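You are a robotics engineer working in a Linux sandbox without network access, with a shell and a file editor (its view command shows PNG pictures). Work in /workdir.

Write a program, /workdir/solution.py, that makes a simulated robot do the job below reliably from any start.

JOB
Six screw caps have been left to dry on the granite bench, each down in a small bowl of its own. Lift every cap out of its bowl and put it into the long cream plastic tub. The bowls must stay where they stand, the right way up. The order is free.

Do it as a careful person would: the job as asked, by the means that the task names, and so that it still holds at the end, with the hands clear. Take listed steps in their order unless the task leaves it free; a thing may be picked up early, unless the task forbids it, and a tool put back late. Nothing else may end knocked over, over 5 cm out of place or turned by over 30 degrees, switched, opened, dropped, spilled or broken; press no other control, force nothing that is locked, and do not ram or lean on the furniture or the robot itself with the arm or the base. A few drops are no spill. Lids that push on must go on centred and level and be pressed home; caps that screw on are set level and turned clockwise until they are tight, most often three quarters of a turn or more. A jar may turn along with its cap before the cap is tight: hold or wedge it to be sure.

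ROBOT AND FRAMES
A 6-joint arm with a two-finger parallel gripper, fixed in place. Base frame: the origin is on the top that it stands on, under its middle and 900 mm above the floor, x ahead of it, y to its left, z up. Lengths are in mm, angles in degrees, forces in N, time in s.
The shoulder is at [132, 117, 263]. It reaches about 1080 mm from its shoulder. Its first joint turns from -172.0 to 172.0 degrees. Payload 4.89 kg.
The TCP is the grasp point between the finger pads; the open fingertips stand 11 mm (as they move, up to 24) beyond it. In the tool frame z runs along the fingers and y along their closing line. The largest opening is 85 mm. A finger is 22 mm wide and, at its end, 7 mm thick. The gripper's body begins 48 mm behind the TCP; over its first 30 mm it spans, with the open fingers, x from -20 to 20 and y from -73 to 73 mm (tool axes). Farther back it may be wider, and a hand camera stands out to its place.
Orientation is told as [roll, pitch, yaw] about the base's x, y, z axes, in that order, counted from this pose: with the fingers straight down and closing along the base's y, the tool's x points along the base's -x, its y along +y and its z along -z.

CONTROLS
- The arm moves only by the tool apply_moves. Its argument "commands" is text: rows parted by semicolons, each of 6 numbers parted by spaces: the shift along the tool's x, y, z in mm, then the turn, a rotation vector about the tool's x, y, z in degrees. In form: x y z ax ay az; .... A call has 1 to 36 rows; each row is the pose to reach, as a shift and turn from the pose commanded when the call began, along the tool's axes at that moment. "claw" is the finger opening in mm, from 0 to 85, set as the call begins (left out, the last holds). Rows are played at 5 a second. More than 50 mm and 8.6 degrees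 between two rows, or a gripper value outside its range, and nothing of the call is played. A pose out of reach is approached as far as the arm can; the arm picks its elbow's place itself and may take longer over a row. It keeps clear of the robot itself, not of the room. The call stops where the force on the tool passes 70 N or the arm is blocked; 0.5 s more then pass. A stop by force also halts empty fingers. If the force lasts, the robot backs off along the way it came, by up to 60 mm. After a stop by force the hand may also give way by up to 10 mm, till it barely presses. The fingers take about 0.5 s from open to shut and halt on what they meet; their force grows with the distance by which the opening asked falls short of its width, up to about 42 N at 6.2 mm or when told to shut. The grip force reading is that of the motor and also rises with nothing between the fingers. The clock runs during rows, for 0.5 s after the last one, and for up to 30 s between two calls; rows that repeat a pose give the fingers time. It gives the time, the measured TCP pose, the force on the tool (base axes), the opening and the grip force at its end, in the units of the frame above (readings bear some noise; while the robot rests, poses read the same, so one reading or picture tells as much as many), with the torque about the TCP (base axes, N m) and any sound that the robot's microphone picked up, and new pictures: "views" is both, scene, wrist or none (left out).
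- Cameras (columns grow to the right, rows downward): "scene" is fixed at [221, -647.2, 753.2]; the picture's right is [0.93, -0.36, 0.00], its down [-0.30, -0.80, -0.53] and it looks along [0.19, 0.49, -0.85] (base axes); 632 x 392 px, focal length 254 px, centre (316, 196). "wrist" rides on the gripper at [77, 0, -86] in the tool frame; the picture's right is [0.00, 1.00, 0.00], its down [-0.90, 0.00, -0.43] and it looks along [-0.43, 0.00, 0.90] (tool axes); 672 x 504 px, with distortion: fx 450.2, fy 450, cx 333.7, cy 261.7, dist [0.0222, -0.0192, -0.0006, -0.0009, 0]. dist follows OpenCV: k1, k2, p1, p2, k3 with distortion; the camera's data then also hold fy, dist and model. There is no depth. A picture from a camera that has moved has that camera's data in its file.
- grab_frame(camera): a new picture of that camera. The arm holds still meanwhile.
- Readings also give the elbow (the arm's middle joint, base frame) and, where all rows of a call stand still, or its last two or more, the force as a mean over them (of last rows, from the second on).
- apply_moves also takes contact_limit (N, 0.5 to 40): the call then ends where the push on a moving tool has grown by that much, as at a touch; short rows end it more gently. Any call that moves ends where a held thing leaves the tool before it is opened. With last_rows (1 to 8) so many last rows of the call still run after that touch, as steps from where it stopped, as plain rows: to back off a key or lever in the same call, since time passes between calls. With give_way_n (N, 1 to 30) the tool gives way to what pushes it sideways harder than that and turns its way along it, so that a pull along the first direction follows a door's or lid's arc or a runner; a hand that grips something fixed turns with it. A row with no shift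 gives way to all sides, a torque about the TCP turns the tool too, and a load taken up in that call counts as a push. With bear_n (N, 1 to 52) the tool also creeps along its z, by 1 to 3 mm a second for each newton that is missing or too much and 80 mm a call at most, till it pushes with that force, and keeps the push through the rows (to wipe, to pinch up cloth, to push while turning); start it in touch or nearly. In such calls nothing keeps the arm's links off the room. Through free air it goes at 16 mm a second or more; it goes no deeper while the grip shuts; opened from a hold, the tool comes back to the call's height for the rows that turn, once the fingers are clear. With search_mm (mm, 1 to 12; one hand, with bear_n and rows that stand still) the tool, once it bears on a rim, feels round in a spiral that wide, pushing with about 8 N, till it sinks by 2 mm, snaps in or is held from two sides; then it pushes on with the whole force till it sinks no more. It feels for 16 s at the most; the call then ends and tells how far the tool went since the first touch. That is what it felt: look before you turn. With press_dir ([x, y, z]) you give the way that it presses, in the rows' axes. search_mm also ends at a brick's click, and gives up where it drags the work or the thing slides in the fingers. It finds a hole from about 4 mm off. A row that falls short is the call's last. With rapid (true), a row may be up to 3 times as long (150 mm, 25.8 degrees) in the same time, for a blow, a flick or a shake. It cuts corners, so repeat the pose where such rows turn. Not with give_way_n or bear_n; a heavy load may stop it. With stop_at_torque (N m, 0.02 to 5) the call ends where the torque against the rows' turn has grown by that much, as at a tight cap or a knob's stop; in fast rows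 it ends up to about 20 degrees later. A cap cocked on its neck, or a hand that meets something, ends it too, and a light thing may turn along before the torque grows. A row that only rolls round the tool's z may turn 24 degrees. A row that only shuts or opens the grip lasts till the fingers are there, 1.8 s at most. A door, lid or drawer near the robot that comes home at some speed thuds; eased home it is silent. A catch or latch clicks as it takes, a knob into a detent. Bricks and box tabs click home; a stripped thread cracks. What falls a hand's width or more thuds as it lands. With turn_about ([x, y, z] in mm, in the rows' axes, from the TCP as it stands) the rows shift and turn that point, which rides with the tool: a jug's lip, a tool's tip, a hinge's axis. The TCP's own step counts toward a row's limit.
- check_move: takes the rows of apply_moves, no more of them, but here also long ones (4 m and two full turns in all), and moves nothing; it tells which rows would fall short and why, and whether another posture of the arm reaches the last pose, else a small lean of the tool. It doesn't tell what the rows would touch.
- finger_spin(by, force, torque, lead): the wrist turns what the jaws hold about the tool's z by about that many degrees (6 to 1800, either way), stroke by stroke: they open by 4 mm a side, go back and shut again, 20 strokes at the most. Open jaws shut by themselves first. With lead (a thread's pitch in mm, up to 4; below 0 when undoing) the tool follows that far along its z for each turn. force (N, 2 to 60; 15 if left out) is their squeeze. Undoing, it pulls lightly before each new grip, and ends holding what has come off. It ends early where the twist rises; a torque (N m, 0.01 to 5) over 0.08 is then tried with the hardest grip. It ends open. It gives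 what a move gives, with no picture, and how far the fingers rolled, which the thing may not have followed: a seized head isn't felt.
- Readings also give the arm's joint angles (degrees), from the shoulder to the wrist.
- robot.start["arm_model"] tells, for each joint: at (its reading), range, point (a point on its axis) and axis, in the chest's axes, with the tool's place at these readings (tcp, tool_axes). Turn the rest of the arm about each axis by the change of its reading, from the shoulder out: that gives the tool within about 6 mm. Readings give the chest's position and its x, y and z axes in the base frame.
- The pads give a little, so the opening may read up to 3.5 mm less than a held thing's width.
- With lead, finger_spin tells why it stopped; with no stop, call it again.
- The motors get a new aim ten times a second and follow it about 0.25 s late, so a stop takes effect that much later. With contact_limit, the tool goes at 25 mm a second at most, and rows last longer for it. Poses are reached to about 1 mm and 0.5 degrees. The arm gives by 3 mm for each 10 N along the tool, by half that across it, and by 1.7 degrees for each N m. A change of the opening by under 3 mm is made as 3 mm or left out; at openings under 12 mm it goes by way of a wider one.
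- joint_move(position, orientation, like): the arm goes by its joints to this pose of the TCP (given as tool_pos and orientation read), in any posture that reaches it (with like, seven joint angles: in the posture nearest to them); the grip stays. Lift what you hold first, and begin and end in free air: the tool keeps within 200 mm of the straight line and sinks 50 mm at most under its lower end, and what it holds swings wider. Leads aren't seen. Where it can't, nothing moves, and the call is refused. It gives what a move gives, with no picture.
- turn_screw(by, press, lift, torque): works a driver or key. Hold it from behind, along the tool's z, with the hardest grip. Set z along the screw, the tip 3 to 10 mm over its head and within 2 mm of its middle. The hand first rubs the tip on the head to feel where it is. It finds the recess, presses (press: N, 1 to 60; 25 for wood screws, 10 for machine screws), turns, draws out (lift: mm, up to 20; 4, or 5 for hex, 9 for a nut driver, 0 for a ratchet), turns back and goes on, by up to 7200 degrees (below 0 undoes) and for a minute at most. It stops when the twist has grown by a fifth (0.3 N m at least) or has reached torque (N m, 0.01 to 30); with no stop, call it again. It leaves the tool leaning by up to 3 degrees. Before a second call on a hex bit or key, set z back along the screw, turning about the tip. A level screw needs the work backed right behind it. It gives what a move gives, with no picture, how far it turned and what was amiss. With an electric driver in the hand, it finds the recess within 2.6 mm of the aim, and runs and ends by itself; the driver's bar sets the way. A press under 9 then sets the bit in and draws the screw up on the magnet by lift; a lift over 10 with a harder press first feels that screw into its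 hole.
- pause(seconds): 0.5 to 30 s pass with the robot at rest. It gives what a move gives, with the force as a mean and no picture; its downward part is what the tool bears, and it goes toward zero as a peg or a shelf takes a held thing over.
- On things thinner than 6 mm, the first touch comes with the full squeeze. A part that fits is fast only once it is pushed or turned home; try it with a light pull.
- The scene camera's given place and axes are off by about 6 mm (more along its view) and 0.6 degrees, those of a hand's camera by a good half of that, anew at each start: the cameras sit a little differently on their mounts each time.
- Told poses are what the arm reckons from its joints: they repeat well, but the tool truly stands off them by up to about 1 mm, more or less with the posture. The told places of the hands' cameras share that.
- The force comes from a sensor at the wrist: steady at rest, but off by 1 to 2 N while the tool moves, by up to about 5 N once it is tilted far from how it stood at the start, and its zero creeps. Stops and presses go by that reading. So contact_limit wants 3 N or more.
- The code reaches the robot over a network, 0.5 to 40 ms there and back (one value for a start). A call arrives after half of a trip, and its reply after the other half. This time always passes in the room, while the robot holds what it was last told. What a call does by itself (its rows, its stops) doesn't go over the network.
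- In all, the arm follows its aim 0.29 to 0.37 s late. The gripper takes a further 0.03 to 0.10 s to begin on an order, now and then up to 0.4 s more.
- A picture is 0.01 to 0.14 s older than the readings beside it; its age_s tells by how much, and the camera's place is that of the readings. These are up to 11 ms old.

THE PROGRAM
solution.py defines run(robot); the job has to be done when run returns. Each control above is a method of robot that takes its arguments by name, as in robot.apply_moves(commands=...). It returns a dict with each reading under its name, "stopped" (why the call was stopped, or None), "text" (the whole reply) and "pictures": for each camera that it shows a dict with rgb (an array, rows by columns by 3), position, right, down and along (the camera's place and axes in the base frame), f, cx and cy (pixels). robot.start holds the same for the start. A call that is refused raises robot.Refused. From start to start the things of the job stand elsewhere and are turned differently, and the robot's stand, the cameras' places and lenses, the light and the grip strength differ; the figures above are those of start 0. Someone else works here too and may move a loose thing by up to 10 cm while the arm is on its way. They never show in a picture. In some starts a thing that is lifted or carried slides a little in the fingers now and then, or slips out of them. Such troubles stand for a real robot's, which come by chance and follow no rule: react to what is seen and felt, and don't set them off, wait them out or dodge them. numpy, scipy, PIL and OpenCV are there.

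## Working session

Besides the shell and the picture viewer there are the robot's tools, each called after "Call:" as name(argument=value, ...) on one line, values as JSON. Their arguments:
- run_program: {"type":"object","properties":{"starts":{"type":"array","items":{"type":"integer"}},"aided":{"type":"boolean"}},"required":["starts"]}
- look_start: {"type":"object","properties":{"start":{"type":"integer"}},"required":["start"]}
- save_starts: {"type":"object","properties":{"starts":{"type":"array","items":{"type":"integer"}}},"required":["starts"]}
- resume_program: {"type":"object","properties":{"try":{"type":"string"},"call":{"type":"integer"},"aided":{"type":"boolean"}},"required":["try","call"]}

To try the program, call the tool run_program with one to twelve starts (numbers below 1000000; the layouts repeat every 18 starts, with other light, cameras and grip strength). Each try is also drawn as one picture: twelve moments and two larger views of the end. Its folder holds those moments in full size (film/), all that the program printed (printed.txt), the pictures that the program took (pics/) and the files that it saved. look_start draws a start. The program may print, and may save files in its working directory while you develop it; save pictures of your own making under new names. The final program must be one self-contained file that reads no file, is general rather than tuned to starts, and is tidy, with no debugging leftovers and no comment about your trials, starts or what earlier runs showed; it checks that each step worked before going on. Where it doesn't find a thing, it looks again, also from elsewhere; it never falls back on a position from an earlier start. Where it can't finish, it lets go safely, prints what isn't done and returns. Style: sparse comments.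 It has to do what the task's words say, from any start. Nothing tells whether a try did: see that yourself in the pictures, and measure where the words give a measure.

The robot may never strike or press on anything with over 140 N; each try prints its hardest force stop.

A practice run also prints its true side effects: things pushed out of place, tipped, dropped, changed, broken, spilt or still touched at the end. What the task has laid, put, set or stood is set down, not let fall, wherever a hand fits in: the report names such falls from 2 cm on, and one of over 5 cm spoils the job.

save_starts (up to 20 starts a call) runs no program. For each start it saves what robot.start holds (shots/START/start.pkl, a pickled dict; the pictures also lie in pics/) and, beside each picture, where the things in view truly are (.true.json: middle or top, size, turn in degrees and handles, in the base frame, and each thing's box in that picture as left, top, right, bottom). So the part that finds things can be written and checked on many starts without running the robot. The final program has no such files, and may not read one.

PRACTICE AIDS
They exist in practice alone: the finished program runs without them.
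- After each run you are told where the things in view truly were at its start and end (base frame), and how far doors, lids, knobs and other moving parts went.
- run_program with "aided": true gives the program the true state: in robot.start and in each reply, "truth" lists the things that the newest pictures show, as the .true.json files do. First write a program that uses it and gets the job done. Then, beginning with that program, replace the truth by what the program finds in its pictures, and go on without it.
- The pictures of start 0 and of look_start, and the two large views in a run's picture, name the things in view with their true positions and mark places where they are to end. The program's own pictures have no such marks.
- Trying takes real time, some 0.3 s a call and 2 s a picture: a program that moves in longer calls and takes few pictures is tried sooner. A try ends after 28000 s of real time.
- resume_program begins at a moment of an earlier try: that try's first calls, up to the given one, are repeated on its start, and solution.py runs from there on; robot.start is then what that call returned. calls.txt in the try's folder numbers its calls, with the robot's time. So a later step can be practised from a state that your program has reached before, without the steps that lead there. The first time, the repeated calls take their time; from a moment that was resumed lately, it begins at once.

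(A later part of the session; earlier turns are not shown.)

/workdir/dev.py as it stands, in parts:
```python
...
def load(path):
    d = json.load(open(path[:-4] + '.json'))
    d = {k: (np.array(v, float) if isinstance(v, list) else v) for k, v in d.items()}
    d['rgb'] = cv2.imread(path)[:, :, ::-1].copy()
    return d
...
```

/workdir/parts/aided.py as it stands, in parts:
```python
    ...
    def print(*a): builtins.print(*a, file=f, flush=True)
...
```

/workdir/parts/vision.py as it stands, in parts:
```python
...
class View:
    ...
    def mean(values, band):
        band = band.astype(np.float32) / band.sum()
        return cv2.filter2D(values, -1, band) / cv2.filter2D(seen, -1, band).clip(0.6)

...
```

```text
_start27 11 80 0.9/1.0 0.9/0.9 1.0/1.0 0.9/0.9 1.0/1.0 1.0/1.0 0.9/0.0 0.9/0.9 1.0/1.0 0.8/1.0 0.9/1.0  FP[ 251. -621.] 0.79 b0.54 FP[ 245. -619.] 0.82 b0.51 FP[ 267. -579.] 0.80 b0.53 FP[-121. -150.] 0.69 b0.57 FP[283. 347.] 0.94 b0.62 FP[ 37. 426.] 0.83 b0.77 FP[ -77. -492.] 0.79 b0.55 FP[  91. -481.] 0.95 b0.53 FP[757.  22.] 0.81 b0.57 FP[ 418. -740.] 0.84 b0.71 FP[-349. -209.] 0.60 b0.66 FP[-88. 333.] 0.77 b0.75 FP[-289.  218.] 0.83 b0.73 FP[899. 198.] 0.64 b0.58 FP[-333.  421.] 0.83 b0.65 FP[  1. 375.] 0.83 b0.50 FP[217. 153.] 0.85 b0.45 FP[249. 213.] 0.68 b0.63 FP[ 114. -387.] 0.75 b0.49 FP[ -67. -463.] 0.75 b0.60 FP[ 991. -231.] 0.60 b0.57 FP[-122.  -98.] 0.61 b0.60 FP[-149.  -97.] 0.73 b0.59 FP[-88. 334.] 0.83 b0.57 FP[-306.  145.] 0.66 b0.61 FP[870. 186.] 0.64 b0.59 FP[742.  21.] 0.76 b0.61 | tub 8:0.31 1002:0.23 690:0.23 6.1 2.6
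_start30 17 63 1.0/1.0 1.0/1.0 1.0/1.0 1.0/1.0 1.0/1.0 1.0/1.0 1.0/1.0 0.8/1.0 0.8/1.0 1.0/1.0 1.0/1.0 0.9/1.0 1.0/1.0 1.0/1.0 1.0/1.0 1.0/1.0 1.0/1.0  FP[ 468. -780.] 0.82 b0.66 FP[ 288. -662.] 0.87 b0.48 FP[ 214. -512.] 0.68 b0.57 FP[ 160. -546.] 0.67 b0.61 FP[ 312. -614.] 0.87 b0.58 FP[ 304. -614.] 0.71 b0.66 FP[ 158. -451.] 0.71 b0.49 FP[ 287. -661.] 0.87 b0.42 FP[ 416. -779.] 0.71 b0.48 FP[ 121. -493.] 0.84 b0.59 FP[ 137. -461.] 0.70 b0.52 FP[ 210. -520.] 0.77 b0.40 FP[ 425. -750.] 0.69 b0.55 FP[ 182. -448.] 0.63 b0.62 FP[ 128. -475.] 0.84 b0.61 FP[ 470. -764.] 0.62 b0.68 FP[ 299. -615.] 0.87 b0.54 FP[ 983. -316.] 0.81 b0.63 FP[ 122. -488.] 0.76 b0.44 FP[ 474. -794.] 0.80 b0.54 FP[ 990. -301.] 0.66 b0.76 FP[664.   4.] 0.71 b0.61 FP[ 272. -655.] 0.65 b0.52 FP[ 476. -797.] 0.65 b0.56 FP[ 143. -538.] 0.63 b0.49 FP[ 108. -805.] 0.61 b0.48 FP[ 424. -752.] 0.86 b0.58 FP[ 448. -772.] 0.63 b0.68 FP[ 304. -600.] 0.79 b0.56 | tub 9:0.26 1045:0.22 787:0.22 2.4 2.6
_start33 14 205 0.9/1.0 1.0/0.6 1.0/1.0 1.0/1.0 1.0/0.6 1.0/0.8 1.0/0.7 1.0/0.5 0.6/1.0 0.9/1.0 1.0/1.0 0.9/0.8 0.6/0.6 1.0/0.8  FP[  40. -464.] 0.75 b0.51 FP[ 503. -129.] 0.83 b0.57 FP[ 320. -616.] 0.71 b0.57 FP[ -57. -195.] 0.63 b0.65 FP[ 292. -653.] 0.69 b0.43 FP[  43. -458.] 0.85 b0.56 FP[ 511. -120.] 0.88 b0.55 FP[ 511. -775.] 0.76 b0.63 FP[ 130. -514.] 0.68 b0.47 FP[ 225. -502.] 0.62 b0.50 FP[175. 321.] 0.79 b0.54 FP[136. 248.] 0.79 b0.63 FP[388. 432.] 0.79 b0.67 FP[663. 585.] 0.87 b0.66 FP[ 943. -121.] 0.83 b0.58 FP[ 218. -511.] 0.89 b0.46 FP[ 320. -616.] 0.92 b0.45 FP[373. 408.] 0.72 b0.71 FP[-139.  -96.] 0.77 b0.48 FP[ 315. -617.] 0.75 b0.52 FP[432. 520.] 0.98 b0.60 FP[ 319. -612.] 0.77 b0.66 FP[ 152. -443.] 0.74 b0.46 FP[421. 495.] 0.89 b0.60 FP[ 972. -106.] 0.87 b0.75 FP[426. 507.] 0.85 b0.51 FP[437. 533.]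 0.89 b0.64 FP[ 129. -478.] 0.61 b0.41 FP[611. 276.] 0.70 b0.56 FP[384. 425.] 0.81 b0.73 FP[444. 550.] 0.94 b0.60 FP[411. 474.] 0.83 b0.60 FP[1216. -521.] 0.89 b0.54 FP[ 975. -104.] 0.72 b0.73 FP[1171. -526.] 0.83 b0.56 FP[1092. -544.] 0.77 b0.56 FP[537.  38.] 0.74 b0.43 FP[ 384. -289.] 0.84 b0.67 FP[ 278. -651.] 0.68 b0.49 FP[1123. -540.] 0.68 b0.56 FP[213. 333.] 0.77 b0.71 FP[415. 484.] 0.85 b0.47 FP[1199. -533.] 0.67 b0.69 FP[1230. -519.] 0.85 b0.65 FP[-163. -169.] 0.60 b0.68 FP[1031.  -74.] 0.80 b0.73 FP[ 960. -111.] 0.94 b0.77 FP[ 126. -491.] 0.69 b0.53 FP[-112.  -64.] 0.62 b0.52 FP[ -61. -182.] 0.73 b0.45 FP[-156. -156.] 0.69 b0.64 FP[-212. -320.] 0.84 b0.52 FP[1015.  -82.] 0.83 b0.52 FP[1133. -531.] 0.85 b0.50 FP[ 791. -287.] 0.77 b0.62 FP[1005.  -88.] 0.89 b0.71 FP[661. 586.] 0.91 b0.77 FP[-70. -78.] 0.75 b0.56 FP[ 795. -317.] 0.66 b0.51 FP[572.  67.] 0.83 b0.69 FP[1118. -534.] 0.91 b0.52 FP[1153. -529.] 0.80 b0.56 FP[ 768. -308.] 0.71 b0.60 FP[1090. -535.] 0.87 b0.67 FP[218. 252.] 0.66 b0.58 FP[ 930. -128.] 0.79 b0.62 FP[ 246. -467.] 0.71 b0.65 FP[ 511. -770.] 0.69 b0.59 FP[261. 343.] 0.80 b0.58 FP[ 394. -286.] 0.73 b0.51 FP[560.  65.] 0.65 b0.73 FP[164. 308.] 0.96 b0.60 FP[ 323. -618.] 0.94 b0.45 FP[452. 569.] 0.94 b0.62 FP[764. 468.] 0.61 b0.55 FP[ 823. -349.] 0.64 b0.65 FP[ -22. -511.] 0.83 b0.44 FP[402. 457.] 0.83 b0.60 FP[438. 537.] 0.96 b0.53 FP[ 435. -352.] 0.71 b0.54 FP[ 298. -673.] 0.67 b0.56 FP[ 846. -372.] 0.70 b0.67 FP[ -12. -495.] 0.70 b0.54 FP[596. -41.] 0.74 b0.63 FP[  -2. -510.] 0.67 b0.55 FP[ 194. -416.] 0.62 b0.47 FP[  -9. -500.] 0.77 b0.63 FP[ -34. -552.] 0.69 b0.51 FP[415. 483.] 0.83 b0.68 FP[154. 233.] 0.68 b0.57 FP[ 428. -747.] 0.65 b0.58 FP[ 157. -417.] 0.62 b0.62 FP[-216. -309.] 0.88 b0.59 FP[-190. -121.] 0.67 b0.66 FP[ 305. -610.] 0.63 b0.63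 FP[ 419. -727.] 0.74 b0.62 FP[ 903. -202.] 0.77 b0.64 FP[471. 541.] 0.70 b0.45 FP[707. 494.] 0.94 b0.64 FP[408. 468.] 0.94 b0.64 FP[ 523. -794.] 0.65 b0.59 FP[  -5. -513.] 0.62 b0.48 FP[765. 426.] 0.70 b0.81 FP[494. 604.] 0.89 b0.68 FP[ -61. -528.] 0.70 b0.56 FP[708. 493.] 0.96 b0.60 FP[ -43. -516.] 0.77 b0.59 FP[ 519. -114.] 0.85 b0.43 FP[1022. -796.] 0.72 b0.80 FP[568.  64.] 0.68 b0.52 FP[330. 114.] 0.69 b0.52 | tub 24:0.28 1077:0.22 904:0.22 22.2 4.1
_start35 11 110 1.0/1.0 1.0/1.0 1.0/1.0 1.0/0.7 1.0/1.0 1.0/0.8 1.0/1.0 0.7/0.9 0.8/0.7 0.9/0.8 0.8/0.6  FP[655. 626.] 0.85 b0.62 FP[ 252. -623.] 0.93 b0.54 FP[937. 442.] 0.78 b0.62 FP[ 273. -575.] 0.71 b0.56 FP[ 276. -583.] 0.96 b0.57 FP[1094.  708.] 0.72 b0.57 FP[ 869. -687.] 0.66 b0.61 FP[ 270. -580.] 0.81 b0.59 FP[975. 347.] 0.78 b0.62 FP[1074.  693.] 0.61 b0.60 FP[830. 451.] 0.70 b0.50 FP[1048.  503.] 0.67 b0.47 FP[909. 424.] 0.83 b0.68 FP[ 439. -761.] 0.92 b0.58 FP[ 440. -758.] 0.84 b0.63 FP[989. 376.] 0.87 b0.74 FP[ 276. -583.] 0.96 b0.63 FP[1040.  485.] 0.64 b0.62 FP[980. 375.] 0.70 b0.55 FP[1021.  475.] 0.89 b0.57 FP[ 777. -181.] 0.68 b0.51 FP[ 454. -754.] 0.76 b0.59 FP[597. 339.] 0.62 b0.58 FP[ 149. -435.] 0.65 b0.58 FP[1021.  473.] 0.74 b0.79 FP[717. 229.] 0.79 b0.60 FP[1067.  756.] 0.85 b0.60 FP[ 249. -620.] 0.86 b0.62 FP[ 175. -478.] 0.64 b0.51 FP[589. 349.] 0.72 b0.58 FP[627. 315.] 0.74 b0.52 FP[1015.  424.] 0.68 b0.62 FP[701. 241.] 0.68 b0.54 FP[ 446. -754.] 0.70 b0.57 FP[1039.  494.] 0.96 b0.62 FP[945. 406.] 0.78 b0.62 FP[1094.  710.] 0.65 b0.43 FP[948. 324.] 0.72 b0.60 FP[ 253. -626.] 1.00 b0.58 FP[ 262. -578.] 0.80 b0.54 FP[1117.  569.] 0.83 b0.66 FP[1108.  562.] 0.96 b0.62 FP[ 791. -185.] 0.67 b0.57 FP[1084.  745.] 0.96 b0.62 FP[889. 399.] 0.81 b0.49 FP[991. 444.] 0.80 b0.64 FP[982. 367.] 0.87 b0.51 FP[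 238. -632.] 0.75 b0.62 FP[378. 699.] 0.70 b0.71 FP[ 790. -176.] 0.79 b0.61 FP[ 971. -787.] 0.74 b0.58 FP[ 402. -712.] 0.84 b0.62 FP[1019.  428.] 0.72 b0.57 FP[1028. -806.] 0.79 b0.73 FP[1046.  774.] 0.79 b0.85 FP[ 893. -701.] 0.60 b0.63 FP[944. 404.] 0.96 b0.65 FP[ 907. -342.] 0.79 b0.52 FP[ 383. -754.] 0.74 b0.56 FP[1041.  665.] 0.70 b0.49 FP[682. 552.] 0.72 b0.57 FP[ 404. -711.] 0.64 b0.51 FP[972. 426.] 0.87 b0.69 FP[655. 625.] 0.78 b0.56 FP[ 947. -379.] 0.77 b0.69 FP[336. 441.] 0.74 b0.56 FP[575. 362.] 0.62 b0.65 | tub 9:0.28 1514:0.22 967:0.21 9.2 3.2
```

```bash
cd /workdir && ls && wc -l parts/*.py && cat parts/head.py parts/arm.py
```

```text
dev.py
lib_dev.py
parts
pics
runs
shots
solution.py
start0
t_common.py
t_plan.py
t_scene.py
v
   79 parts/aided.py
   98 parts/arm.py
  103 parts/head.py
   89 parts/plan.py
  184 parts/vision.py
  553 total
"""Lift six screw caps out of their bowls and set them down in the long cream tub."""
from dataclasses import dataclass

import cv2
import numpy as np
from scipy.optimize import least_squares
from scipy.spatial.transform import Rotation

# Sizes in mm; the bench top is z = 0.
CAP_COUNTS = {29.0: 2, 18.0: 4}
CAP_HEIGHT = 15.5
BOWL_FLOOR, BOWL_RADIUS, BOWL_RIM = 7.0, 60.0, 52.0
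TUB_HALF, TUB_CORNER, TUB_RIM, TUB_FLOOR = np.array([100.0, 60.0]), 18.0, 60.0, 4.0
STAND_HALF = np.array([150.0, 215.0])
LOOK_Z, CARRY_Z = 120.0, 115.0
DOWN = np.diag([-1.0, 1.0, -1.0])


def wrap(angle):
    return (angle + 180.0) % 360.0 - 180.0


def heading(yaw):
    return np.stack([np.cos(np.radians(yaw)), np.sin(np.radians(yaw))], -1)


def turned(xy, yaw):
    c, s = np.cos(np.radians(yaw)), np.sin(np.radians(yaw))
    return np.stack([c * xy[..., 0] - s * xy[..., 1], s * xy[..., 0] + c * xy[..., 1]], -1)


def at_height(xy, z):
    xy = np.asarray(xy, float)
    return np.concatenate([xy, np.broadcast_to(z, xy.shape[:-1])[..., None]], -1)


def norm(v):
    return np.linalg.norm(v, axis=-1)


def box_distance(xy, half, corner=0.0):
    """Signed distance to a rounded rectangle about the origin."""
    q = np.abs(xy) - half + corner
    return norm(np.maximum(q, 0)) + np.minimum(q.max(-1), 0) - corner


def tool_axes(yaw, pitch=0.0):
    angles = np.stack(np.broadcast_arrays(pitch, yaw), -1)
    return Rotation.from_euler("yz", angles, degrees=True).as_matrix() @ DOWN


def tip_length(opening):
    """How far the fingertips stand beyond the TCP; the finger links swing on an arc."""
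    return np.sqrt(57.1 ** 2 - (opening / 2 - 4.9) ** 2) - 32.0


def hand_outline(opening):
    """Points on the outside of the fingers and the camera, in tool axes from between the tips."""
    back = np.array([0, 10, 19, 28, 34, 37.5, 39.5, 41.5, 43.5, 46, 50, 56, 64, 76])
    out = np.interp(back, [10, 19, 37.5, 46, 50], [7, 14.5, 14.5, 29, 31.5]) + opening / 2
    side = np.interp(back, [38, 46, 56, 64], [11, 14, 14, 20])
    fingers = [np.stack([i * side, j * out, -back], -1) for i in (-1, 1) for j in (-1, 1)]
    camera = [[x, y, z - tip_length(opening)] for x, z in ((60, -88), (95, -74)) for y in (-22, 0, 22)]
    return np.vstack(fingers + [camera])


def hand_solids(opening, holding):
    """Corners of the convex parts that hide the room from the hand camera, in tool axes from between the tips."""
    out = opening / 2
    pad = [(x, y, z) for x in (-12, 12) for y, z in ((out, 0), (out + 8, 0), (out + 15, -18), (out + 15, -38), (out, -38))]
    link = [(x, y, z) for x in (-15, 18) for y, z in ((out + 2, -36), (out + 34, -42), (out + 34, -62), (out / 2, -62))]
    solids = [np.array(part) * [1, side, 1] for part in (pad, link) for side in (-1, 1)]
    if holding:
        rim = (out + 3) * heading(np.arange(0, 360, 20))
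        solids.append(np.vstack([at_height(rim, -10.0), at_height(rim, 11.0)]))
    return solids


@dataclass
class Tub:
    xy: np.ndarray
    yaw: float

    def local(self, xy):
        return turned(xy - self.xy, -self.yaw)

    def world(self, uv):
        return turned(uv, self.yaw) + self.xy

    def distance(self, xy):
        return box_distance(self.local(xy), TUB_HALF, TUB_CORNER)


@dataclass
class Cap:
    xy: np.ndarray
    radius: float
    top: float
    colour: np.ndarray = None
    score: float = 0.0
    seen_radius: float = 0.0
    edge: np.ndarray = None


class Arm:
    """Keeps the commanded pose, from which the rows of a move are counted."""

    def __init__(self, robot):
        self.robot = robot
        self.reply = robot.start
        self.pos, self.axes = self.measured()
        model = robot.start["arm_model"]
        points = np.array(model["point"]) + robot.start["chest position"]
        across = np.array(model["axis"][1])
        links = np.diff(points, axis=0)
        links = norm(links - np.outer(links @ across, across))
        self.base = points[0]
        self.offset = (points[5] - points[0]) @ across
        self.span = links[2] + links[3]
        self.wrist = links[5] / np.sqrt(2)
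        self.hand = norm(points[5] - robot.start["tool_pos"] - np.array(model["axis"][5]) *
                         ((points[5] - robot.start["tool_pos"]) @ np.array(model["axis"][5])))

    def measured(self):
        turn = Rotation.from_euler("xyz", self.reply["orientation"], degrees=True)
        return np.array(self.reply["tool_pos"], float), turn.as_matrix() @ DOWN

    @property
    def width(self):
        return self.reply["gripper_width"]

    def bearing(self, xy):
        d = xy - self.base[:2]
        return np.degrees(np.arctan2(d[..., 1], d[..., 0]))

    def reaches(self, pos, yaw, pitch=0.0):
        along = tool_axes(yaw, pitch)[..., 2]
        wrist = pos - self.hand * along - self.base
        swing = np.degrees(np.arctan2(wrist[..., 1], wrist[..., 0])
                           - np.arcsin(np.minimum(self.offset / norm(wrist[..., :2]), 1)))
        across = at_height(heading(swing + 90), 0.0)
        outward = np.cross(along, across)
        forearm_end = wrist - self.offset * across - self.wrist * outward / norm(outward)[..., None]
        return (norm(forearm_end) < self.span - 6) & (np.abs(wrap(yaw - swing)) < 165)

    def play(self, poses, **options):
        """Run through (position, axes) poses; gives the reason for a stop, or None."""
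        rows = [np.r_[self.axes.T @ (p - self.pos), Rotation.from_matrix(self.axes.T @ r).as_rotvec(degrees=True)]
                for p, r in poses]
        text = ";".join(" ".join(f"{v:.3f}" for v in row) for row in rows)
        self.reply = self.robot.apply_moves(commands=text, **options)
        pos, axes = self.measured()
        self.pos, self.axes = poses[-1]
        miss, twist = pos - self.pos, Rotation.from_matrix(self.axes.T @ axes).as_rotvec()
        self.pos = self.pos + miss * (1.0 if self.reply["stopped"] or norm(miss) > 2 else 0.2)
        self.axes = self.axes @ Rotation.from_rotvec(twist * (1.0 if norm(twist) > 0.02 else 0.1)).as_matrix()
        return self.reply["stopped"] or ("fell short" if norm(miss) > 4 or norm(twist) > 0.05 else None)

    def path(self, pos, yaw, pitch, step):
        """Positions, yaws and pitches along a straight move, with the wrist turning the way its joint allows."""
        _, pitch0, yaw0 = Rotation.from_matrix(self.axes @ DOWN).as_euler("xyz", degrees=True)
        yaw, pitch = yaw0 if yaw is None else yaw, pitch0 if pitch is None else pitch
        middle0, middle1 = self.bearing(self.pos[:2]) - 10, self.bearing(pos[:2]) - 10
        turn = wrap(yaw - middle1) - wrap(yaw0 - middle0) + wrap(middle1 - middle0)
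        count = int(np.ceil(max(norm(pos - self.pos) / step, np.hypot(turn, pitch - pitch0) / 7.5, 1)))
        shares = np.arange(1, count + 1) / count
        if step > 10:
            shares = np.r_[0.3 / count, shares[:-1], 1 - 0.3 / count, 1, 1]
        return self.pos + shares[:, None] * (pos - self.pos), yaw0 + shares * turn, pitch0 + shares * (pitch - pitch0)

    def move(self, pos, yaw=None, pitch=None, step=35.0, **options):
        points, yaws, pitches = self.path(np.asarray(pos, float), yaw, pitch, step)
        poses = list(zip(points, tool_axes(yaws, pitches)))
        rows = 20 if np.ptp(yaws) > 150 else 36
        for i in range(0, len(poses), rows):
            stop = self.play(poses[i:i + rows], **options)
            if stop:
                return stop
        return None

    def travel(self, pos, yaw, pitch=0.0, **options):
        """A move through free air; where the way is out of reach, the hand turns nearer to the base."""
        if not self.reaches(*self.path(pos, yaw, pitch, 20.0))[3:].all():
            via = at_height(pos[:2], max(pos[2], self.pos[2]))
            while norm(via[:2]) > 600 and not self.reaches(via, self.bearing(via[:2])):
                via[:2] -= 10 * heading(self.bearing(via[:2]))
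            stop = self.move(via, None, 0.0, **options) or self.move(via, yaw)
            if stop:
                return stop
        return self.move(pos, yaw, pitch, **options)

    def rise(self, z, **options):
        return self.move(at_height(self.pos[:2], max(z, self.pos[2])), **options)

    def lower(self, z, step):
        """Go down to z, or till the hand touches something."""
        return self.move(at_height(self.pos[:2], z), step=step, contact_limit=4)

    def grip(self, opening):
        return self.play([(self.pos, self.axes)] * 3, claw=float(opening))
```

```bash
cd /workdir && cat parts/plan.py parts/aided.py
```

```text
def grip_height(radius):
    """How far above a cap's lower edge the fingertips hold it."""
    return 8.5 if radius > 20 else 7.0


class Spots:
    """The ways in which the hand can set a cap of one size down in the tub."""

    def __init__(self, arm, tub, radius):
        self.radius = radius
        uv = np.stack(np.meshgrid(np.arange(-76, 77, 4.0), np.arange(-32, 33, 4.0)), -1).reshape(-1, 2)
        wall = -box_distance(uv, TUB_HALF - 7, TUB_CORNER - 5) - radius
        uv, wall = uv[wall >= 0], wall[wall >= 0]
        xy = tub.world(uv)
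        outline = hand_outline(2 * radius + 5)
        options = []
        for closing in range(0, 180, 15):
            best = np.tile([np.inf, 0, 0, 0], (len(uv), 1))
            for yaw in (tub.yaw + closing - 90, tub.yaw + closing + 90):
                off_line = wrap(yaw - arm.bearing(tub.xy))
                for lean in (0, 5, 10, 15, 20, 27, 35):
                    pitch = -lean if abs(off_line) < 90 else lean
                    axes = tool_axes(yaw, pitch)
                    tips = at_height(xy, TUB_FLOOR + grip_height(radius))
                    tcp = tips - tip_length(2 * radius) * axes[:, 2]
                    tilt_cost = lean * (0.1 + radius / 80)
                    able = arm.reaches(tcp, yaw, pitch) & arm.reaches(tcp + [0, 0, 100], yaw, pitch) & (best[:, 0] > tilt_cost)
                    if pitch < -10 or not able.any():
                        continue
                    points = tips[able, None] + outline @ axes.T
                    room = -tub.distance(points[..., :2]) - 2.5 - 0.07 * (TUB_RIM - points[..., 2]).clip(0)
                    below = (TUB_RIM + 1 - points[..., 2]).clip(0)
                    lift = (below * (room < 2)).max(1)
                    roomy = (below * (room < 5)).max(1)
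                    cost = 2 * lift + 0.3 * roomy + tilt_cost + 0.01 * abs(off_line)
                    found = np.column_stack([cost, lift, np.full_like(cost, yaw), np.full_like(cost, pitch)])
                    best[able] = np.where((cost < best[able, 0])[:, None], found, best[able])
            best[:, 0] += 0.3 * (4 - wall).clip(0) ** 2
            options.append(np.column_stack([best, uv, np.full(len(uv), closing)]))
        options = np.vstack(options)
        options = options[(options[:, 0] < options[:, 0].min() + 40) & (options[:, 1] < 35)]
        self.cost, self.lift, self.yaw, self.pitch = options[:, :4].T
        self.uv, self.closing = options[:, 4:6], heading(options[:, 6])


def crowding(uv, closing, radius, other_uv, other_radius):
    """Cost of setting a cap down while another already lies in the tub."""
    du, dv = other_uv[..., 0] - uv[..., 0], other_uv[..., 1] - uv[..., 1]
    apart = np.hypot(du, dv)
    gap = apart - radius - other_radius
    along = (np.abs(du * closing[..., 0] + dv * closing[..., 1]) - radius - 9.5).clip(0)
    aside = (np.abs(dv * closing[..., 0] - du * closing[..., 1]) - 11).clip(0)
    finger_gap = np.hypot(along, aside) - other_radius
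    beside = np.interp(gap, [-40, -3, 1, 3, 6], [120, 70, 8, 2, 0]) + np.interp(finger_gap, [-20, -2, 1, 3, 6], [28, 20, 6, 2, 0])
    stacked = 30 + apart if other_radius > 20 else np.inf
    return np.where(apart < other_radius - 12, np.minimum(beside, stacked), beside)


def plan_packing(spots, lying, radii, held=None):
    """Order and spots for the caps still to come, by coordinate descent from random layouts."""
    rng = np.random.default_rng(0)
    fixed = {r: s.cost + sum(crowding(s.uv, s.closing, r, uv, other) for uv, other in lying) for r, s in spots.items()}
    best = (np.inf, None)
    for _ in range(25 * len(radii)):
        order = list(rng.permutation(radii))
        if held:
            order.insert(0, order.pop(order.index(held)))
        choice = [rng.integers(len(fixed[r])) for r in order]
        for _ in range(6):
            before = list(choice)
            for i in rng.permutation(len(order)):
                r, s = order[i], spots[order[i]]
                cost = fixed[r].copy()
                for j, (other, k) in enumerate(zip(order, choice)):
                    if j < i:
                        cost += crowding(s.uv, s.closing, r, spots[other].uv[k], other)
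                    elif j > i:
                        cost += crowding(spots[other].uv[k], spots[other].closing[k], other, s.uv, r)
                choice[i] = int(cost.argmin())
            if choice == before:
                break
        plan = list(zip(order, choice))
        total = sum(fixed[r][k] + sum(crowding(spots[r].uv[k], spots[r].closing[k], r, spots[o].uv[m], o) for o, m in plan[:i])
                    for i, (r, k) in enumerate(plan))
        if total < best[0]:
            best = (total, plan)
    return best


def brief(r): return 't%s %s %s F%s w%s g%s %s %s' % (r['time_s'], r['tool_pos'], r['orientation'], r['force'], r['gripper_width'], r['grip_force'], r['stopped'], r.get('sound', ''))

def run(robot):
    import pickle, builtins
    f = open('dbg.txt', 'w')
    def print(*a): builtins.print(*a, file=f, flush=True)
    arm = Arm(robot); known = {}; log = []
    def note(r):
        for t in r.get('truth', []):
            if t['name'].endswith((' cap', ' lid', 'tub')) and 'size' in t:
                if t['name'] in known and norm(np.array(t['centre']) - known[t['name']]['centre']) > 2: print('   moved', t)
                known[t['name']] = t
        log.append(dict(pictures=r['pictures'], truth=r.get('truth'), known=dict(known), width=arm.width, pose=arm.measured()))
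    def look(cam='wrist'):
        r = robot.grab_frame(camera=cam); note(r)
    def pick_yaw(xy):
        yaws = arm.bearing(xy) + np.array([0, 20, -20, 40, -40, 60, -60, 80, -80])
        room = box_distance(xy - 77 * heading(yaws), STAND_HALF)
        return yaws[room.clip(max=85).argmax()]
    note(robot.start)
    names = [n for n in known if 'tub' not in n and known[n]['size'][2] < 20]
    xy = lambda n: np.array(known[n]['centre'][:2])
    rad = lambda n: 29.0 if 'lid' in n else 18.0
    T = lambda: Tub(xy('food tub'), known['food tub']['yaw'])
    c = np.mean([xy(n) for n in names], 0)
    b = arm.bearing(c)
    arm.move(at_height(c - 60 * heading(b), 300)); arm.move(arm.pos, b); look(); look('scene')
    def over_tub(z, back):
        tub = T(); b = arm.bearing(tub.xy)
        for pitch in range(0, -21, -5):
            p = at_height(tub.xy - back * heading(b), z)
            if arm.reaches(p, b, pitch): break
        while not arm.reaches(p, b, pitch): p[:2] -= 5 * heading(b)
        return arm.travel(p, b, pitch)
    over_tub(230, 60); look()
    todo = list(names); lying = []
    n = min(names, key=lambda n: norm(xy(n) - T().xy))
    for dy, z in ((80, 150), (0, 200), (-80, 110)):
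        arm.travel(at_height(xy(n), z), arm.bearing(xy(n)) + dy); look()
    for attempt in range(10):
        todo = [n for n in names if T().distance(xy(n)) > 0]
        if not todo: break
        tub = T(); lying = [(tub.local(xy(n)), rad(n)) for n in names if n not in todo]
        spots = {r: Spots(arm, tub, r) for r in CAP_COUNTS}
        _, plan = plan_packing(spots, lying, [rad(n) for n in todo])
        n = min([n for n in todo if rad(n) == plan[0][0]], key=lambda n: norm(xy(n) - tub.xy)); r = rad(n)
        opening = 2 * r + (6 if r > 20 else 10)
        for k in range(3):
            p = xy(n); arm.travel(at_height(p, LOOK_Z), pick_yaw(p), 0, claw=opening); look()
            if norm(p - xy(n)) < 3: break
        arm.move(at_height(xy(n), 80)); look()
        top = known[n]['foot_top_z'][1]
        arm.move(at_height(xy(n), top + 6 + tip_length(opening)), step=10, contact_limit=6); print(n, 'pre', brief(arm.reply))
        stop = arm.lower(top - CAP_HEIGHT + grip_height(r) + tip_length(2 * r) - (2 if r > 20 else 0), 1.0); print('down', brief(arm.reply))
        if stop: arm.rise(arm.pos[2] + 0.5)
        z = arm.pos[2] - (top - CAP_HEIGHT)
        arm.grip(2 * r - 8); print('grip', brief(arm.reply))
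        stop = arm.rise(CARRY_Z, step=20); print('up', brief(arm.reply)); look()
        if not stop:
            stop = over_tub(CARRY_Z + 35, 0); print('over', brief(arm.reply)); look()
        if stop or arm.width < 2 * r - 6:
            print('LOST'); arm.rise(220, claw=85); look(); look('scene'); continue
        tub = T(); lying = [(tub.local(xy(m)), rad(m)) for m in names if m not in todo]
        spots = {r: Spots(arm, tub, r) for r in CAP_COUNTS}
        tot, plan = plan_packing(spots, lying, [rad(n) for n in todo], r)
        s, k = spots[r], plan[0][1]
        print('spot', s.uv[k], s.lift[k], s.yaw[k], s.pitch[k], tot)
        along = tool_axes(s.yaw[k], s.pitch[k])[:, 2]
        goal = at_height(tub.world(s.uv[k]), TUB_FLOOR + CAP_HEIGHT / 2 + s.lift[k]) - along * (z - CAP_HEIGHT / 2)
        stop = arm.travel(goal + [0, 0, 85], s.yaw[k], s.pitch[k]); print('above', brief(arm.reply)); look()
        stop = stop or arm.lower(goal[2] + 22, 5); print('in', brief(arm.reply))
        stop = stop or arm.lower(goal[2] - (3 if s.lift[k] == 0 else 0), 1); print('set', goal.round(1), brief(arm.reply))
        arm.grip(2 * r + 5); print('open', brief(arm.reply))
        arm.rise(arm.pos[2] + 95, step=20); look()
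        print('at', T().local(xy(n)).round(), known[n])
    over_tub(200, 0); look()
    pickle.dump(log, open('log.pkl', 'wb'))
    for n in names: print(n[:8], T().local(xy(n)).round(), known[n]['foot_top_z'], known[n]['tilt'])
```

```bash
cd /workdir && cat parts/vision.py t_common.py t_scene.py dev.py; ls runs runs/*| head -80; nproc
```

```text
def ring(count):
    return heading(np.arange(count) * 360.0 / count)


def plane_grid(centre, half, step):
    ticks = np.arange(-half, half + step, step, dtype=float)
    return np.stack(np.meshgrid(ticks, ticks), -1) + centre


def tub_outline():
    """Evenly spread points on the rim's outer edge, and their outward normals."""
    core = TUB_HALF - TUB_CORNER
    points = ring(160) * (TUB_HALF + 15)
    normals = points - points.clip(-core, core)
    normals /= norm(normals)[:, None]
    return points.clip(-core, core) + TUB_CORNER * normals, normals


def camera_pose(picture, mount):
    axes = np.array([picture["right"], picture["down"], picture["along"]], float)
    return picture["position"] + mount[:3] @ axes, Rotation.from_rotvec(mount[3:], degrees=True).as_matrix() @ axes


class View:
    """A picture that can be read at points in the room. Colours are (log brightness, red, blue) against the granite."""

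    def __init__(self, picture, mount=np.zeros(6), hidden=()):
        self.picture = picture
        self.origin, self.axes = camera_pose(picture, mount)
        self.focal = np.array([picture["f"], picture.get("fy", picture["f"])])
        self.rgb = cv2.GaussianBlur(np.asarray(picture["rgb"], np.float32), (0, 0), 0.7)
        red, green, blue = np.log(cv2.GaussianBlur(self.rgb, (0, 0), 0.7) + 8).transpose(2, 0, 1)
        light = np.log(self.rgb.mean(2) + 20)
        grain = np.abs(light - cv2.medianBlur(np.asarray(40 * light, np.uint8), 9) / 40 - 0.0125)
        grain = cv2.medianBlur(cv2.blur(grain.astype(np.float32), (3, 3)), 5)
        self.colours = np.dstack([np.log(self.rgb.mean(2) + 8), red - green, blue - green])
        speckled = cv2.blur(grain, (15, 15)) * (light > 4.0)
        speckled = speckled >= np.percentile(speckled, 85)
        self.colours -= np.median(self.colours[speckled], 0)
        self.grain = grain / np.median(grain[speckled])
        self.clear = np.ones(light.shape, np.uint8)
        for solid in hidden:
            cv2.fillConvexPoly(self.clear, cv2.convexHull(self.pixels(solid).astype(np.int32)), 0)
        self.clear = cv2.erode(self.clear, np.ones((15, 15), np.uint8))

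    def pixels(self, points):
        q = (points - self.origin) @ self.axes.T
        x, y = (q[..., i] / q[..., 2].clip(10) for i in (0, 1))
        if self.picture.get("dist") is not None:
            k1, k2, p1, p2, k3 = self.picture["dist"]
            r = (x * x + y * y).clip(max=1.5)
            gain = 1 + r * (k1 + r * (k2 + r * k3))
            x, y = x * gain + 2 * p1 * x * y + p2 * (r + 2 * x * x), y * gain + p1 * (r + 2 * y * y) + 2 * p2 * x * y
        return (np.stack([x, y], -1) * self.focal + [self.picture["cx"], self.picture["cy"]]).clip(-5000, 5000)

    def read(self, image, xy, z):
        """The image at a 2-d array of points at height z, and which of them are in sight."""
        at = self.pixels(at_height(xy, z)).astype(np.float32)
        seen = cv2.remap(self.clear, at, None, cv2.INTER_NEAREST) > 0
        return cv2.remap(image, at, None, cv2.INTER_LINEAR, borderMode=cv2.BORDER_REPLICATE), seen

    def pixel_size(self, xy, z):
        return norm(at_height(xy, z) - self.origin) / self.focal[0]

    def edges(self, points, normals, z, reach, bright_inside=False):
        """Snap an outline to the strongest edges along its normals; sides that face the camera are left out."""
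        steps = np.linspace(-reach, reach, 41)
        rgb, seen = self.read(self.rgb, points[:, None] + steps[:, None] * normals[:, None], z)
        change = np.gradient(rgb, axis=1)
        light = change.mean(2)
        tint = norm(change - light[..., None])
        strength = 2 * tint - light if bright_inside else np.hypot(tint, 0.5 * light)
        peak = strength.argmax(1)
        facing = ((points - self.origin[:2]) * normals).sum(1) < -0.08 * (self.origin[2] - z)
        usable = seen.all(1) & ~facing
        return (points + steps[peak, None] * normals)[usable], usable


def colour_gap(a, b):
    d = a - b
    return np.sqrt((0.35 * d[..., 0]) ** 2 + d[..., 1] ** 2 + d[..., 2] ** 2)


def fit_circle(view, xy, radius, z, reaches, bright_inside=False):
    """Centre, radius, edge points and the share of the outline that they confirm; None if too little is in sight."""
    rays, size = ring(90), view.pixel_size(xy, z)
    for reach in reaches:
        points, _ = view.edges(xy + radius * rays, rays, z, max(reach, 1.5 * size), bright_inside)
        if len(points) < 26:
            return None
        fit = least_squares(lambda v: norm(points - v[:2]) - v[2], [*xy, radius], loss="cauchy", f_scale=0.7 * size)
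        xy, radius = fit.x[:2], fit.x[2]
    good = np.abs(fit.fun) < max(0.6, 0.8 * size)
    return xy, radius, points[good], good.mean()


def find_caps(view, centre, half, z):
    """Evenly coloured discs of a cap's size whose tops lie near height z."""
    grid = plane_grid(centre, half, 2.0)
    colours, seen = view.read(view.colours, grid, z)
    middle = cv2.blur(colours, (9, 9))
    even = cv2.blur(colour_gap(colours, middle), (9, 9))
    rows, cols = np.nonzero(seen & (norm(middle[..., 1:]) > 0.17) & (even < 0.06 + 0.12 * norm(middle[..., 1:])))
    guesses = []
    for first in range(0, len(rows), 20000):
        at = rows[first:first + 20000], cols[first:first + 20000]
        xy, colour = grid[at], middle[at]
        margin = 2 + 0.8 * np.median(view.pixel_size(xy, z))
        scale = 0.08 + 0.15 * norm(colour[:, None, 1:])
        for radius in CAP_COUNTS:
            for size in (0.97 * radius, 1.09 * radius):
                inner, _ = view.read(view.colours, xy[:, None] + (size - margin) * ring(20), z)
                outer, shown = view.read(view.colours, xy[:, None] + (size + margin) * ring(20), z)
                step = (colour_gap(outer, colour[:, None]) - colour_gap(inner, colour[:, None])) / scale
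                score = (step.clip(-1, 1) * shown + 0.05 * step.clip(0, 6) * shown).sum(1) / shown.sum(1).clip(15)
                guesses += [(score[i], xy[i], radius, size, colour[i]) for i in np.flatnonzero(score > 0.55)]
    caps, tried = [], []
    for _, xy, radius, size, colour in sorted(guesses, key=lambda g: -g[0]):
        if any(r == radius and norm(xy - p) < 0.7 * r for p, r in tried):
            continue
        tried.append((xy, radius))
        fit = fit_circle(view, xy, size, z, (4.5, 2.5, 2.0))
        if fit and fit[3] > 0.6 and 0.88 < fit[1] / radius < 1.25:
            caps.append(Cap(fit[0], radius, z, colour, fit[3], fit[1], fit[2]))
    return caps


def find_bowl(view, xy):
    """Centre of a pale bowl around the cap at xy, or None."""
    rays = ring(36)
    walls, seen = view.read(view.colours, xy + np.array([42.0, 46.0])[:, None, None] * rays, 42.0)
    if seen.mean() < 0.4 or np.median(norm(walls[seen][:, 1:])) > 0.4:
        return None
    fits = [fit_circle(view, xy, radius, z, (7, 3, 2.5), True) for radius, z in ((55, 48), (60, 52))]
    fits = [f for f in fits if f and 52 < f[1] < 63 and norm(f[0] - xy) < 20]
    best = max(fits, key=lambda f: f[3], default=None)
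    return best if best else None


def tub_guesses(view, centre, half):
    """Likely tubs, best first: smooth and cream within the outline, and not so around it."""
    step = 3.0
    grid = plane_grid(centre, half + 120, step)
    colours = cv2.GaussianBlur(view.colours, (0, 0), 1.0)
    cream = np.exp(-((colours[..., 1] - 0.01) / 0.07) ** 2 - ((colours[..., 2] + 0.17).clip(-0.08 - 9) / 0.13) ** 2)
    tubness = (0.65 * cream + 0.35 * (colours[..., 0] > -0.7)) * np.interp(view.grain, [0.3, 0.9], [1, 0.3])
    inside, seen = view.read(tubness.astype(np.float32), grid, TUB_RIM)
    ground, _ = view.read(tubness.astype(np.float32), grid, 0.0)
    seen = seen.astype(np.float32)
    outside = np.minimum(inside, ground) * seen
    patch = plane_grid(0.0, 132, step)

    def mean(values, band):
        band = band.astype(np.float32) / band.sum()
        return cv2.filter2D(values, -1, band) / cv2.filter2D(seen, -1, band).clip(0.6)

    yaws = np.arange(0, 180, 5.0)
    scores = []
    for yaw in yaws:
        d = box_distance(turned(patch, -yaw), TUB_HALF, TUB_CORNER)
        scores.append(mean(inside * seen, (d < 0) & (d > -12)) - mean(outside, (d > 0) & (d < 12)))
    scores = np.array(scores)
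    best, guesses = scores.max(0) * (np.abs(grid - centre).max(-1) <= half), []
    while len(guesses) < 4 and best.max() > 0.12:
        at = np.unravel_index(best.argmax(), best.shape)
        guesses.append((Tub(grid[at], yaws[scores[:, at[0], at[1]].argmax()]), best.max()))
        best[norm(grid - grid[at]) < 70] = 0
    return guesses


def fit_tub(view, tub):
    """The tub's pose fitted to its rim, or None if the rim isn't there."""
    points, normals = tub_outline()
    for reach in (9, 4, 3):
        edge, usable = view.edges(tub.world(points), turned(normals, tub.yaw), TUB_RIM, reach, True)
        if len(edge) < 45:
            return None
        fit = least_squares(lambda v: Tub(v[:2], v[2]).distance(edge), [*tub.xy, tub.yaw], loss="cauchy", f_scale=0.1 * reach + 0.5)
        tub = Tub(fit.x[:2], fit.x[2])
    good = np.abs(fit.fun) < 1.3
    held_both_ways = (np.abs(normals[usable][good]) > 0.7).sum(0).min()
    return tub, good.mean(), held_both_ways

import sys,time,pickle,json,glob,re
exec(open('parts/head.py').read()+open('parts/vision.py').read())
def mkview(e,mount=np.zeros(6)):
    pos,axes=e['pose']; w=e['width']
    held=any(n!='food tub' and abs(t['centre'][2]-pos[2])<35 and norm(np.array(t['centre'])-pos)<40 for n,t in e['known'].items())
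    hid=[pos+(s+[0,0,tip_length(w)])@axes.T for s in hand_solids(w,held)]
    return View(e['pictures']['wrist'],mount,hid),held
def logs(pat='runs/00[56]*'):
    for d in sorted(glob.glob(pat)):
        try: yield d,pickle.load(open(d+'/log.pkl','rb'))
        except FileNotFoundError: pass
from t_common import *
items=[]
for d in sorted(glob.glob('shots/*'),key=lambda s:int(s[6:])):
    items.append((d,pickle.load(open(d+'/start.pkl','rb'))['pictures']['scene'],json.load(open(d+'/pics/000_scene.true.json'))['things']))
for d,L in logs(): items.append((d,L[0]['pictures']['scene'],L[0]['truth']))
for d,p,T in items:
    t0=time.time(); v=View(p); caps=find_caps(v,np.array([450.,0]),800,22.5); t1=time.time()
    tc=[np.array(t['centre'][:2]) for t in T if t['name'].endswith((' cap',' lid')) and 'size' in t]
    tt=[t for t in T if 'tub' in t['name']][0]
    s=''; n=0; sc=[]
    for c in caps:
        b=find_bowl(v,c.xy); e=min(norm(c.xy-x) for x in tc)
        if e<25: n+=1; sc.append('%.1f/%.1f'%(c.score,b[3] if b else 0))
        elif b: s+=' FP%s %.2f b%.2f'%(c.xy.round(),c.score,b[3])
    g=tub_guesses(v,np.array([450.,0]),800)
    print(d[-8:],n,len(caps),' '.join(sc),s,'| tub',' '.join('%d:%.2f'%(norm(t.xy-tt['centre'][:2]),q) for t,q in g[:3]),'%.1f %.1f'%(t1-t0,time.time()-t1))
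import json, cv2, numpy as np, pickle, glob
def load(path):
    d = json.load(open(path[:-4] + '.json'))
    d = {k: (np.array(v, float) if isinstance(v, list) else v) for k, v in d.items()}
    d['rgb'] = cv2.imread(path)[:, :, ::-1].copy()
    return d
def proj(p, P):
    R = np.array([p['right'], p['down'], p['along']]); q = (P - p['position']) @ R.T
    x, y = q[..., 0] / q[..., 2], q[..., 1] / q[..., 2]
    if p.get('dist') is not None:
        k1, k2, p1, p2, k3 = p['dist']; r = x * x + y * y; f = 1 + k1 * r + k2 * r * r + k3 * r ** 3
        x, y = x * f + 2 * p1 * x * y + p2 * (r + 2 * x * x), y * f + p1 * (r + 2 * y * y) + 2 * p2 * x * y
    return np.stack([p['f'] * x + p['cx'], p.get('fy', p['f']) * y + p['cy']], -1)
def rect(p, c, yaw, z, hx, hy, s):
    X, Y = np.meshgrid(np.arange(-hx, hx, s), np.arange(-hy, hy, s)); a = np.radians(yaw)
    P = np.stack([c[0] + X * np.cos(a) - Y * np.sin(a), c[1] + X * np.sin(a) + Y * np.cos(a), 0 * X + z], -1)
    return cv2.remap(p['rgb'], proj(p, P).astype(np.float32), None, cv2.INTER_CUBIC)
runs:
002_start0
003_start1
004_start1
004_start3
005_start2
005_start3
005_start5
005_start8
006_start22
006_start24
006_start27
006_start30
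006_start33
006_start35

runs/002_start0:
calls.txt
film
film.png
log.pkl
pics
printed.txt
solution.py

runs/003_start1:
calls.txt
film
film.png
pics
printed.txt
solution.py

runs/004_start1:
calls.txt
film
film.png
log.pkl
pics
printed.txt
solution.py

runs/004_start3:
calls.txt
film
film.png
pics
printed.txt
solution.py

runs/005_start2:
calls.txt
film
film.png
log.pkl
pics
printed.txt
solution.py

runs/005_start3:
calls.txt
film
film.png
log.pkl
pics
printed.txt
solution.py

runs/005_start5:
calls.txt
film
film.png
log.pkl
pics
printed.txt
solution.py

runs/005_start8:
calls.txt
film
2
```

View /workdir/start0/pics/000_scene.png

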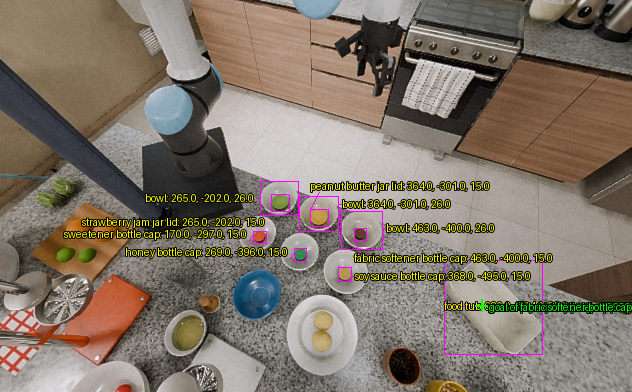

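```bash
cd /workdir && cat > t_mont.py <<'E'
from t_common import *
ims=[]
for n in range(18):
    p=pickle.load(open(f'shots/{n}/start.pkl','rb'))['pictures']['scene']
    im=np.ascontiguousarray(p['rgb'][:,:,::-1]); cv2.putText(im,str(n),(5,25),0,0.9,(0,0,255),2); ims.append(im)
for k in range(2):
    cv2.imwrite(f'v/scenes{k}.png',np.vstack([np.hstack(ims[9*k+3*i:9*k+3*i+3]) for i in range(3)]))
E
python3 t_mont.py; python3 - <<'E'
import pickle,json
for n in range(18):
    T=json.load(open(f'/workdir/shots/{n}/pics/000_scene.true.json'))['things']
    tub=[t for t in T if 'tub' in t['name']][0]
    caps=[t for t in T if t['name'].endswith((' cap',' lid')) and 'size' in t]
    import numpy as np
    c=np.mean([t['centre'][:2] for t in caps],0)
    s=pickle.load(open(f'/workdir/shots/{n}/start.pkl','rb'))
    print(n,len(caps),c.round(),np.round(tub['centre'][:2]),tub['yaw'],s['tool_pos'],np.round(s['pictures']['scene']['position']))
E
```

```text
0 6 [ 316. -348.] [ 680. -704.] 100.0 [557.9, -149.5, 355.1] [ 221. -647.  753.]
1 6 [520. -22.] [847. -80.] 3.0 [394.3, -292.6, 281.4] [222. 497. 754.]
2 6 [520. -22.] [1007.  -26.] -67.0 [536.2, 230.0, 353.6] [ 222. -645.  756.]
3 6 [ 352. -384.] [ 747. -735.] 159.0 [628.7, -95.5, 370.5] [ 224. -499.  594.]
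4 6 [ 316. -348.] [ 525. -602.] 58.0 [233.5, -399.0, 277.5] [ 398. -650.  593.]
5 6 [ 316. -348.] [ 590. -663.] 75.0 [504.4, -369.9, 293.1] [  54. -650.  594.]
6 6 [ 316. -348.] [ 712. -665.] -147.0 [274.9, -377.6, 352.3] [  53. -501.  594.]
7 6 [ 316. -348.] [ 563. -615.] 17.0 [371.3, -386.7, 368.7] [ 223. -499.  593.]
8 6 [ 352. -384.] [ 581. -662.] 82.0 [123.0, -525.6, 323.8] [ 400. -650.  752.]
9 6 [ 316. -348.] [ 547. -587.] 137.0 [584.8, -102.3, 283.2] [ 402. -649.  753.]
10 6 [ 352. -384.] [ 677. -723.] 128.0 [498.9, -148.0, 345.5] [ 223. -498.  594.]
11 6 [ 352. -384.] [ 643. -636.] 87.0 [420.2, -238.8, 367.3] [  54. -648.  595.]
12 6 [ 352. -384.] [ 610. -725.] -52.0 [345.3, -327.5, 319.3] [  54. -650.  594.]
13 6 [ 352. -384.] [ 589. -722.] 139.0 [545.4, -152.0, 283.6] [ 221. -646.  594.]
14 6 [ 352. -384.] [ 597. -717.] 48.0 [50.4, -583.1, 371.4] [ 399. -648.  753.]
15 6 [ 352. -384.] [ 655. -756.] -82.0 [29.6, -532.7, 338.4] [ 400. -499.  752.]
16 6 [ 352. -384.] [ 615. -614.] 140.0 [30.1, -559.5, 276.8] [ 399. -500.  752.]
17 6 [ 316. -348.] [ 581. -658.] -74.0 [104.6, -627.2, 275.5] [ 399. -500.  752.]
```

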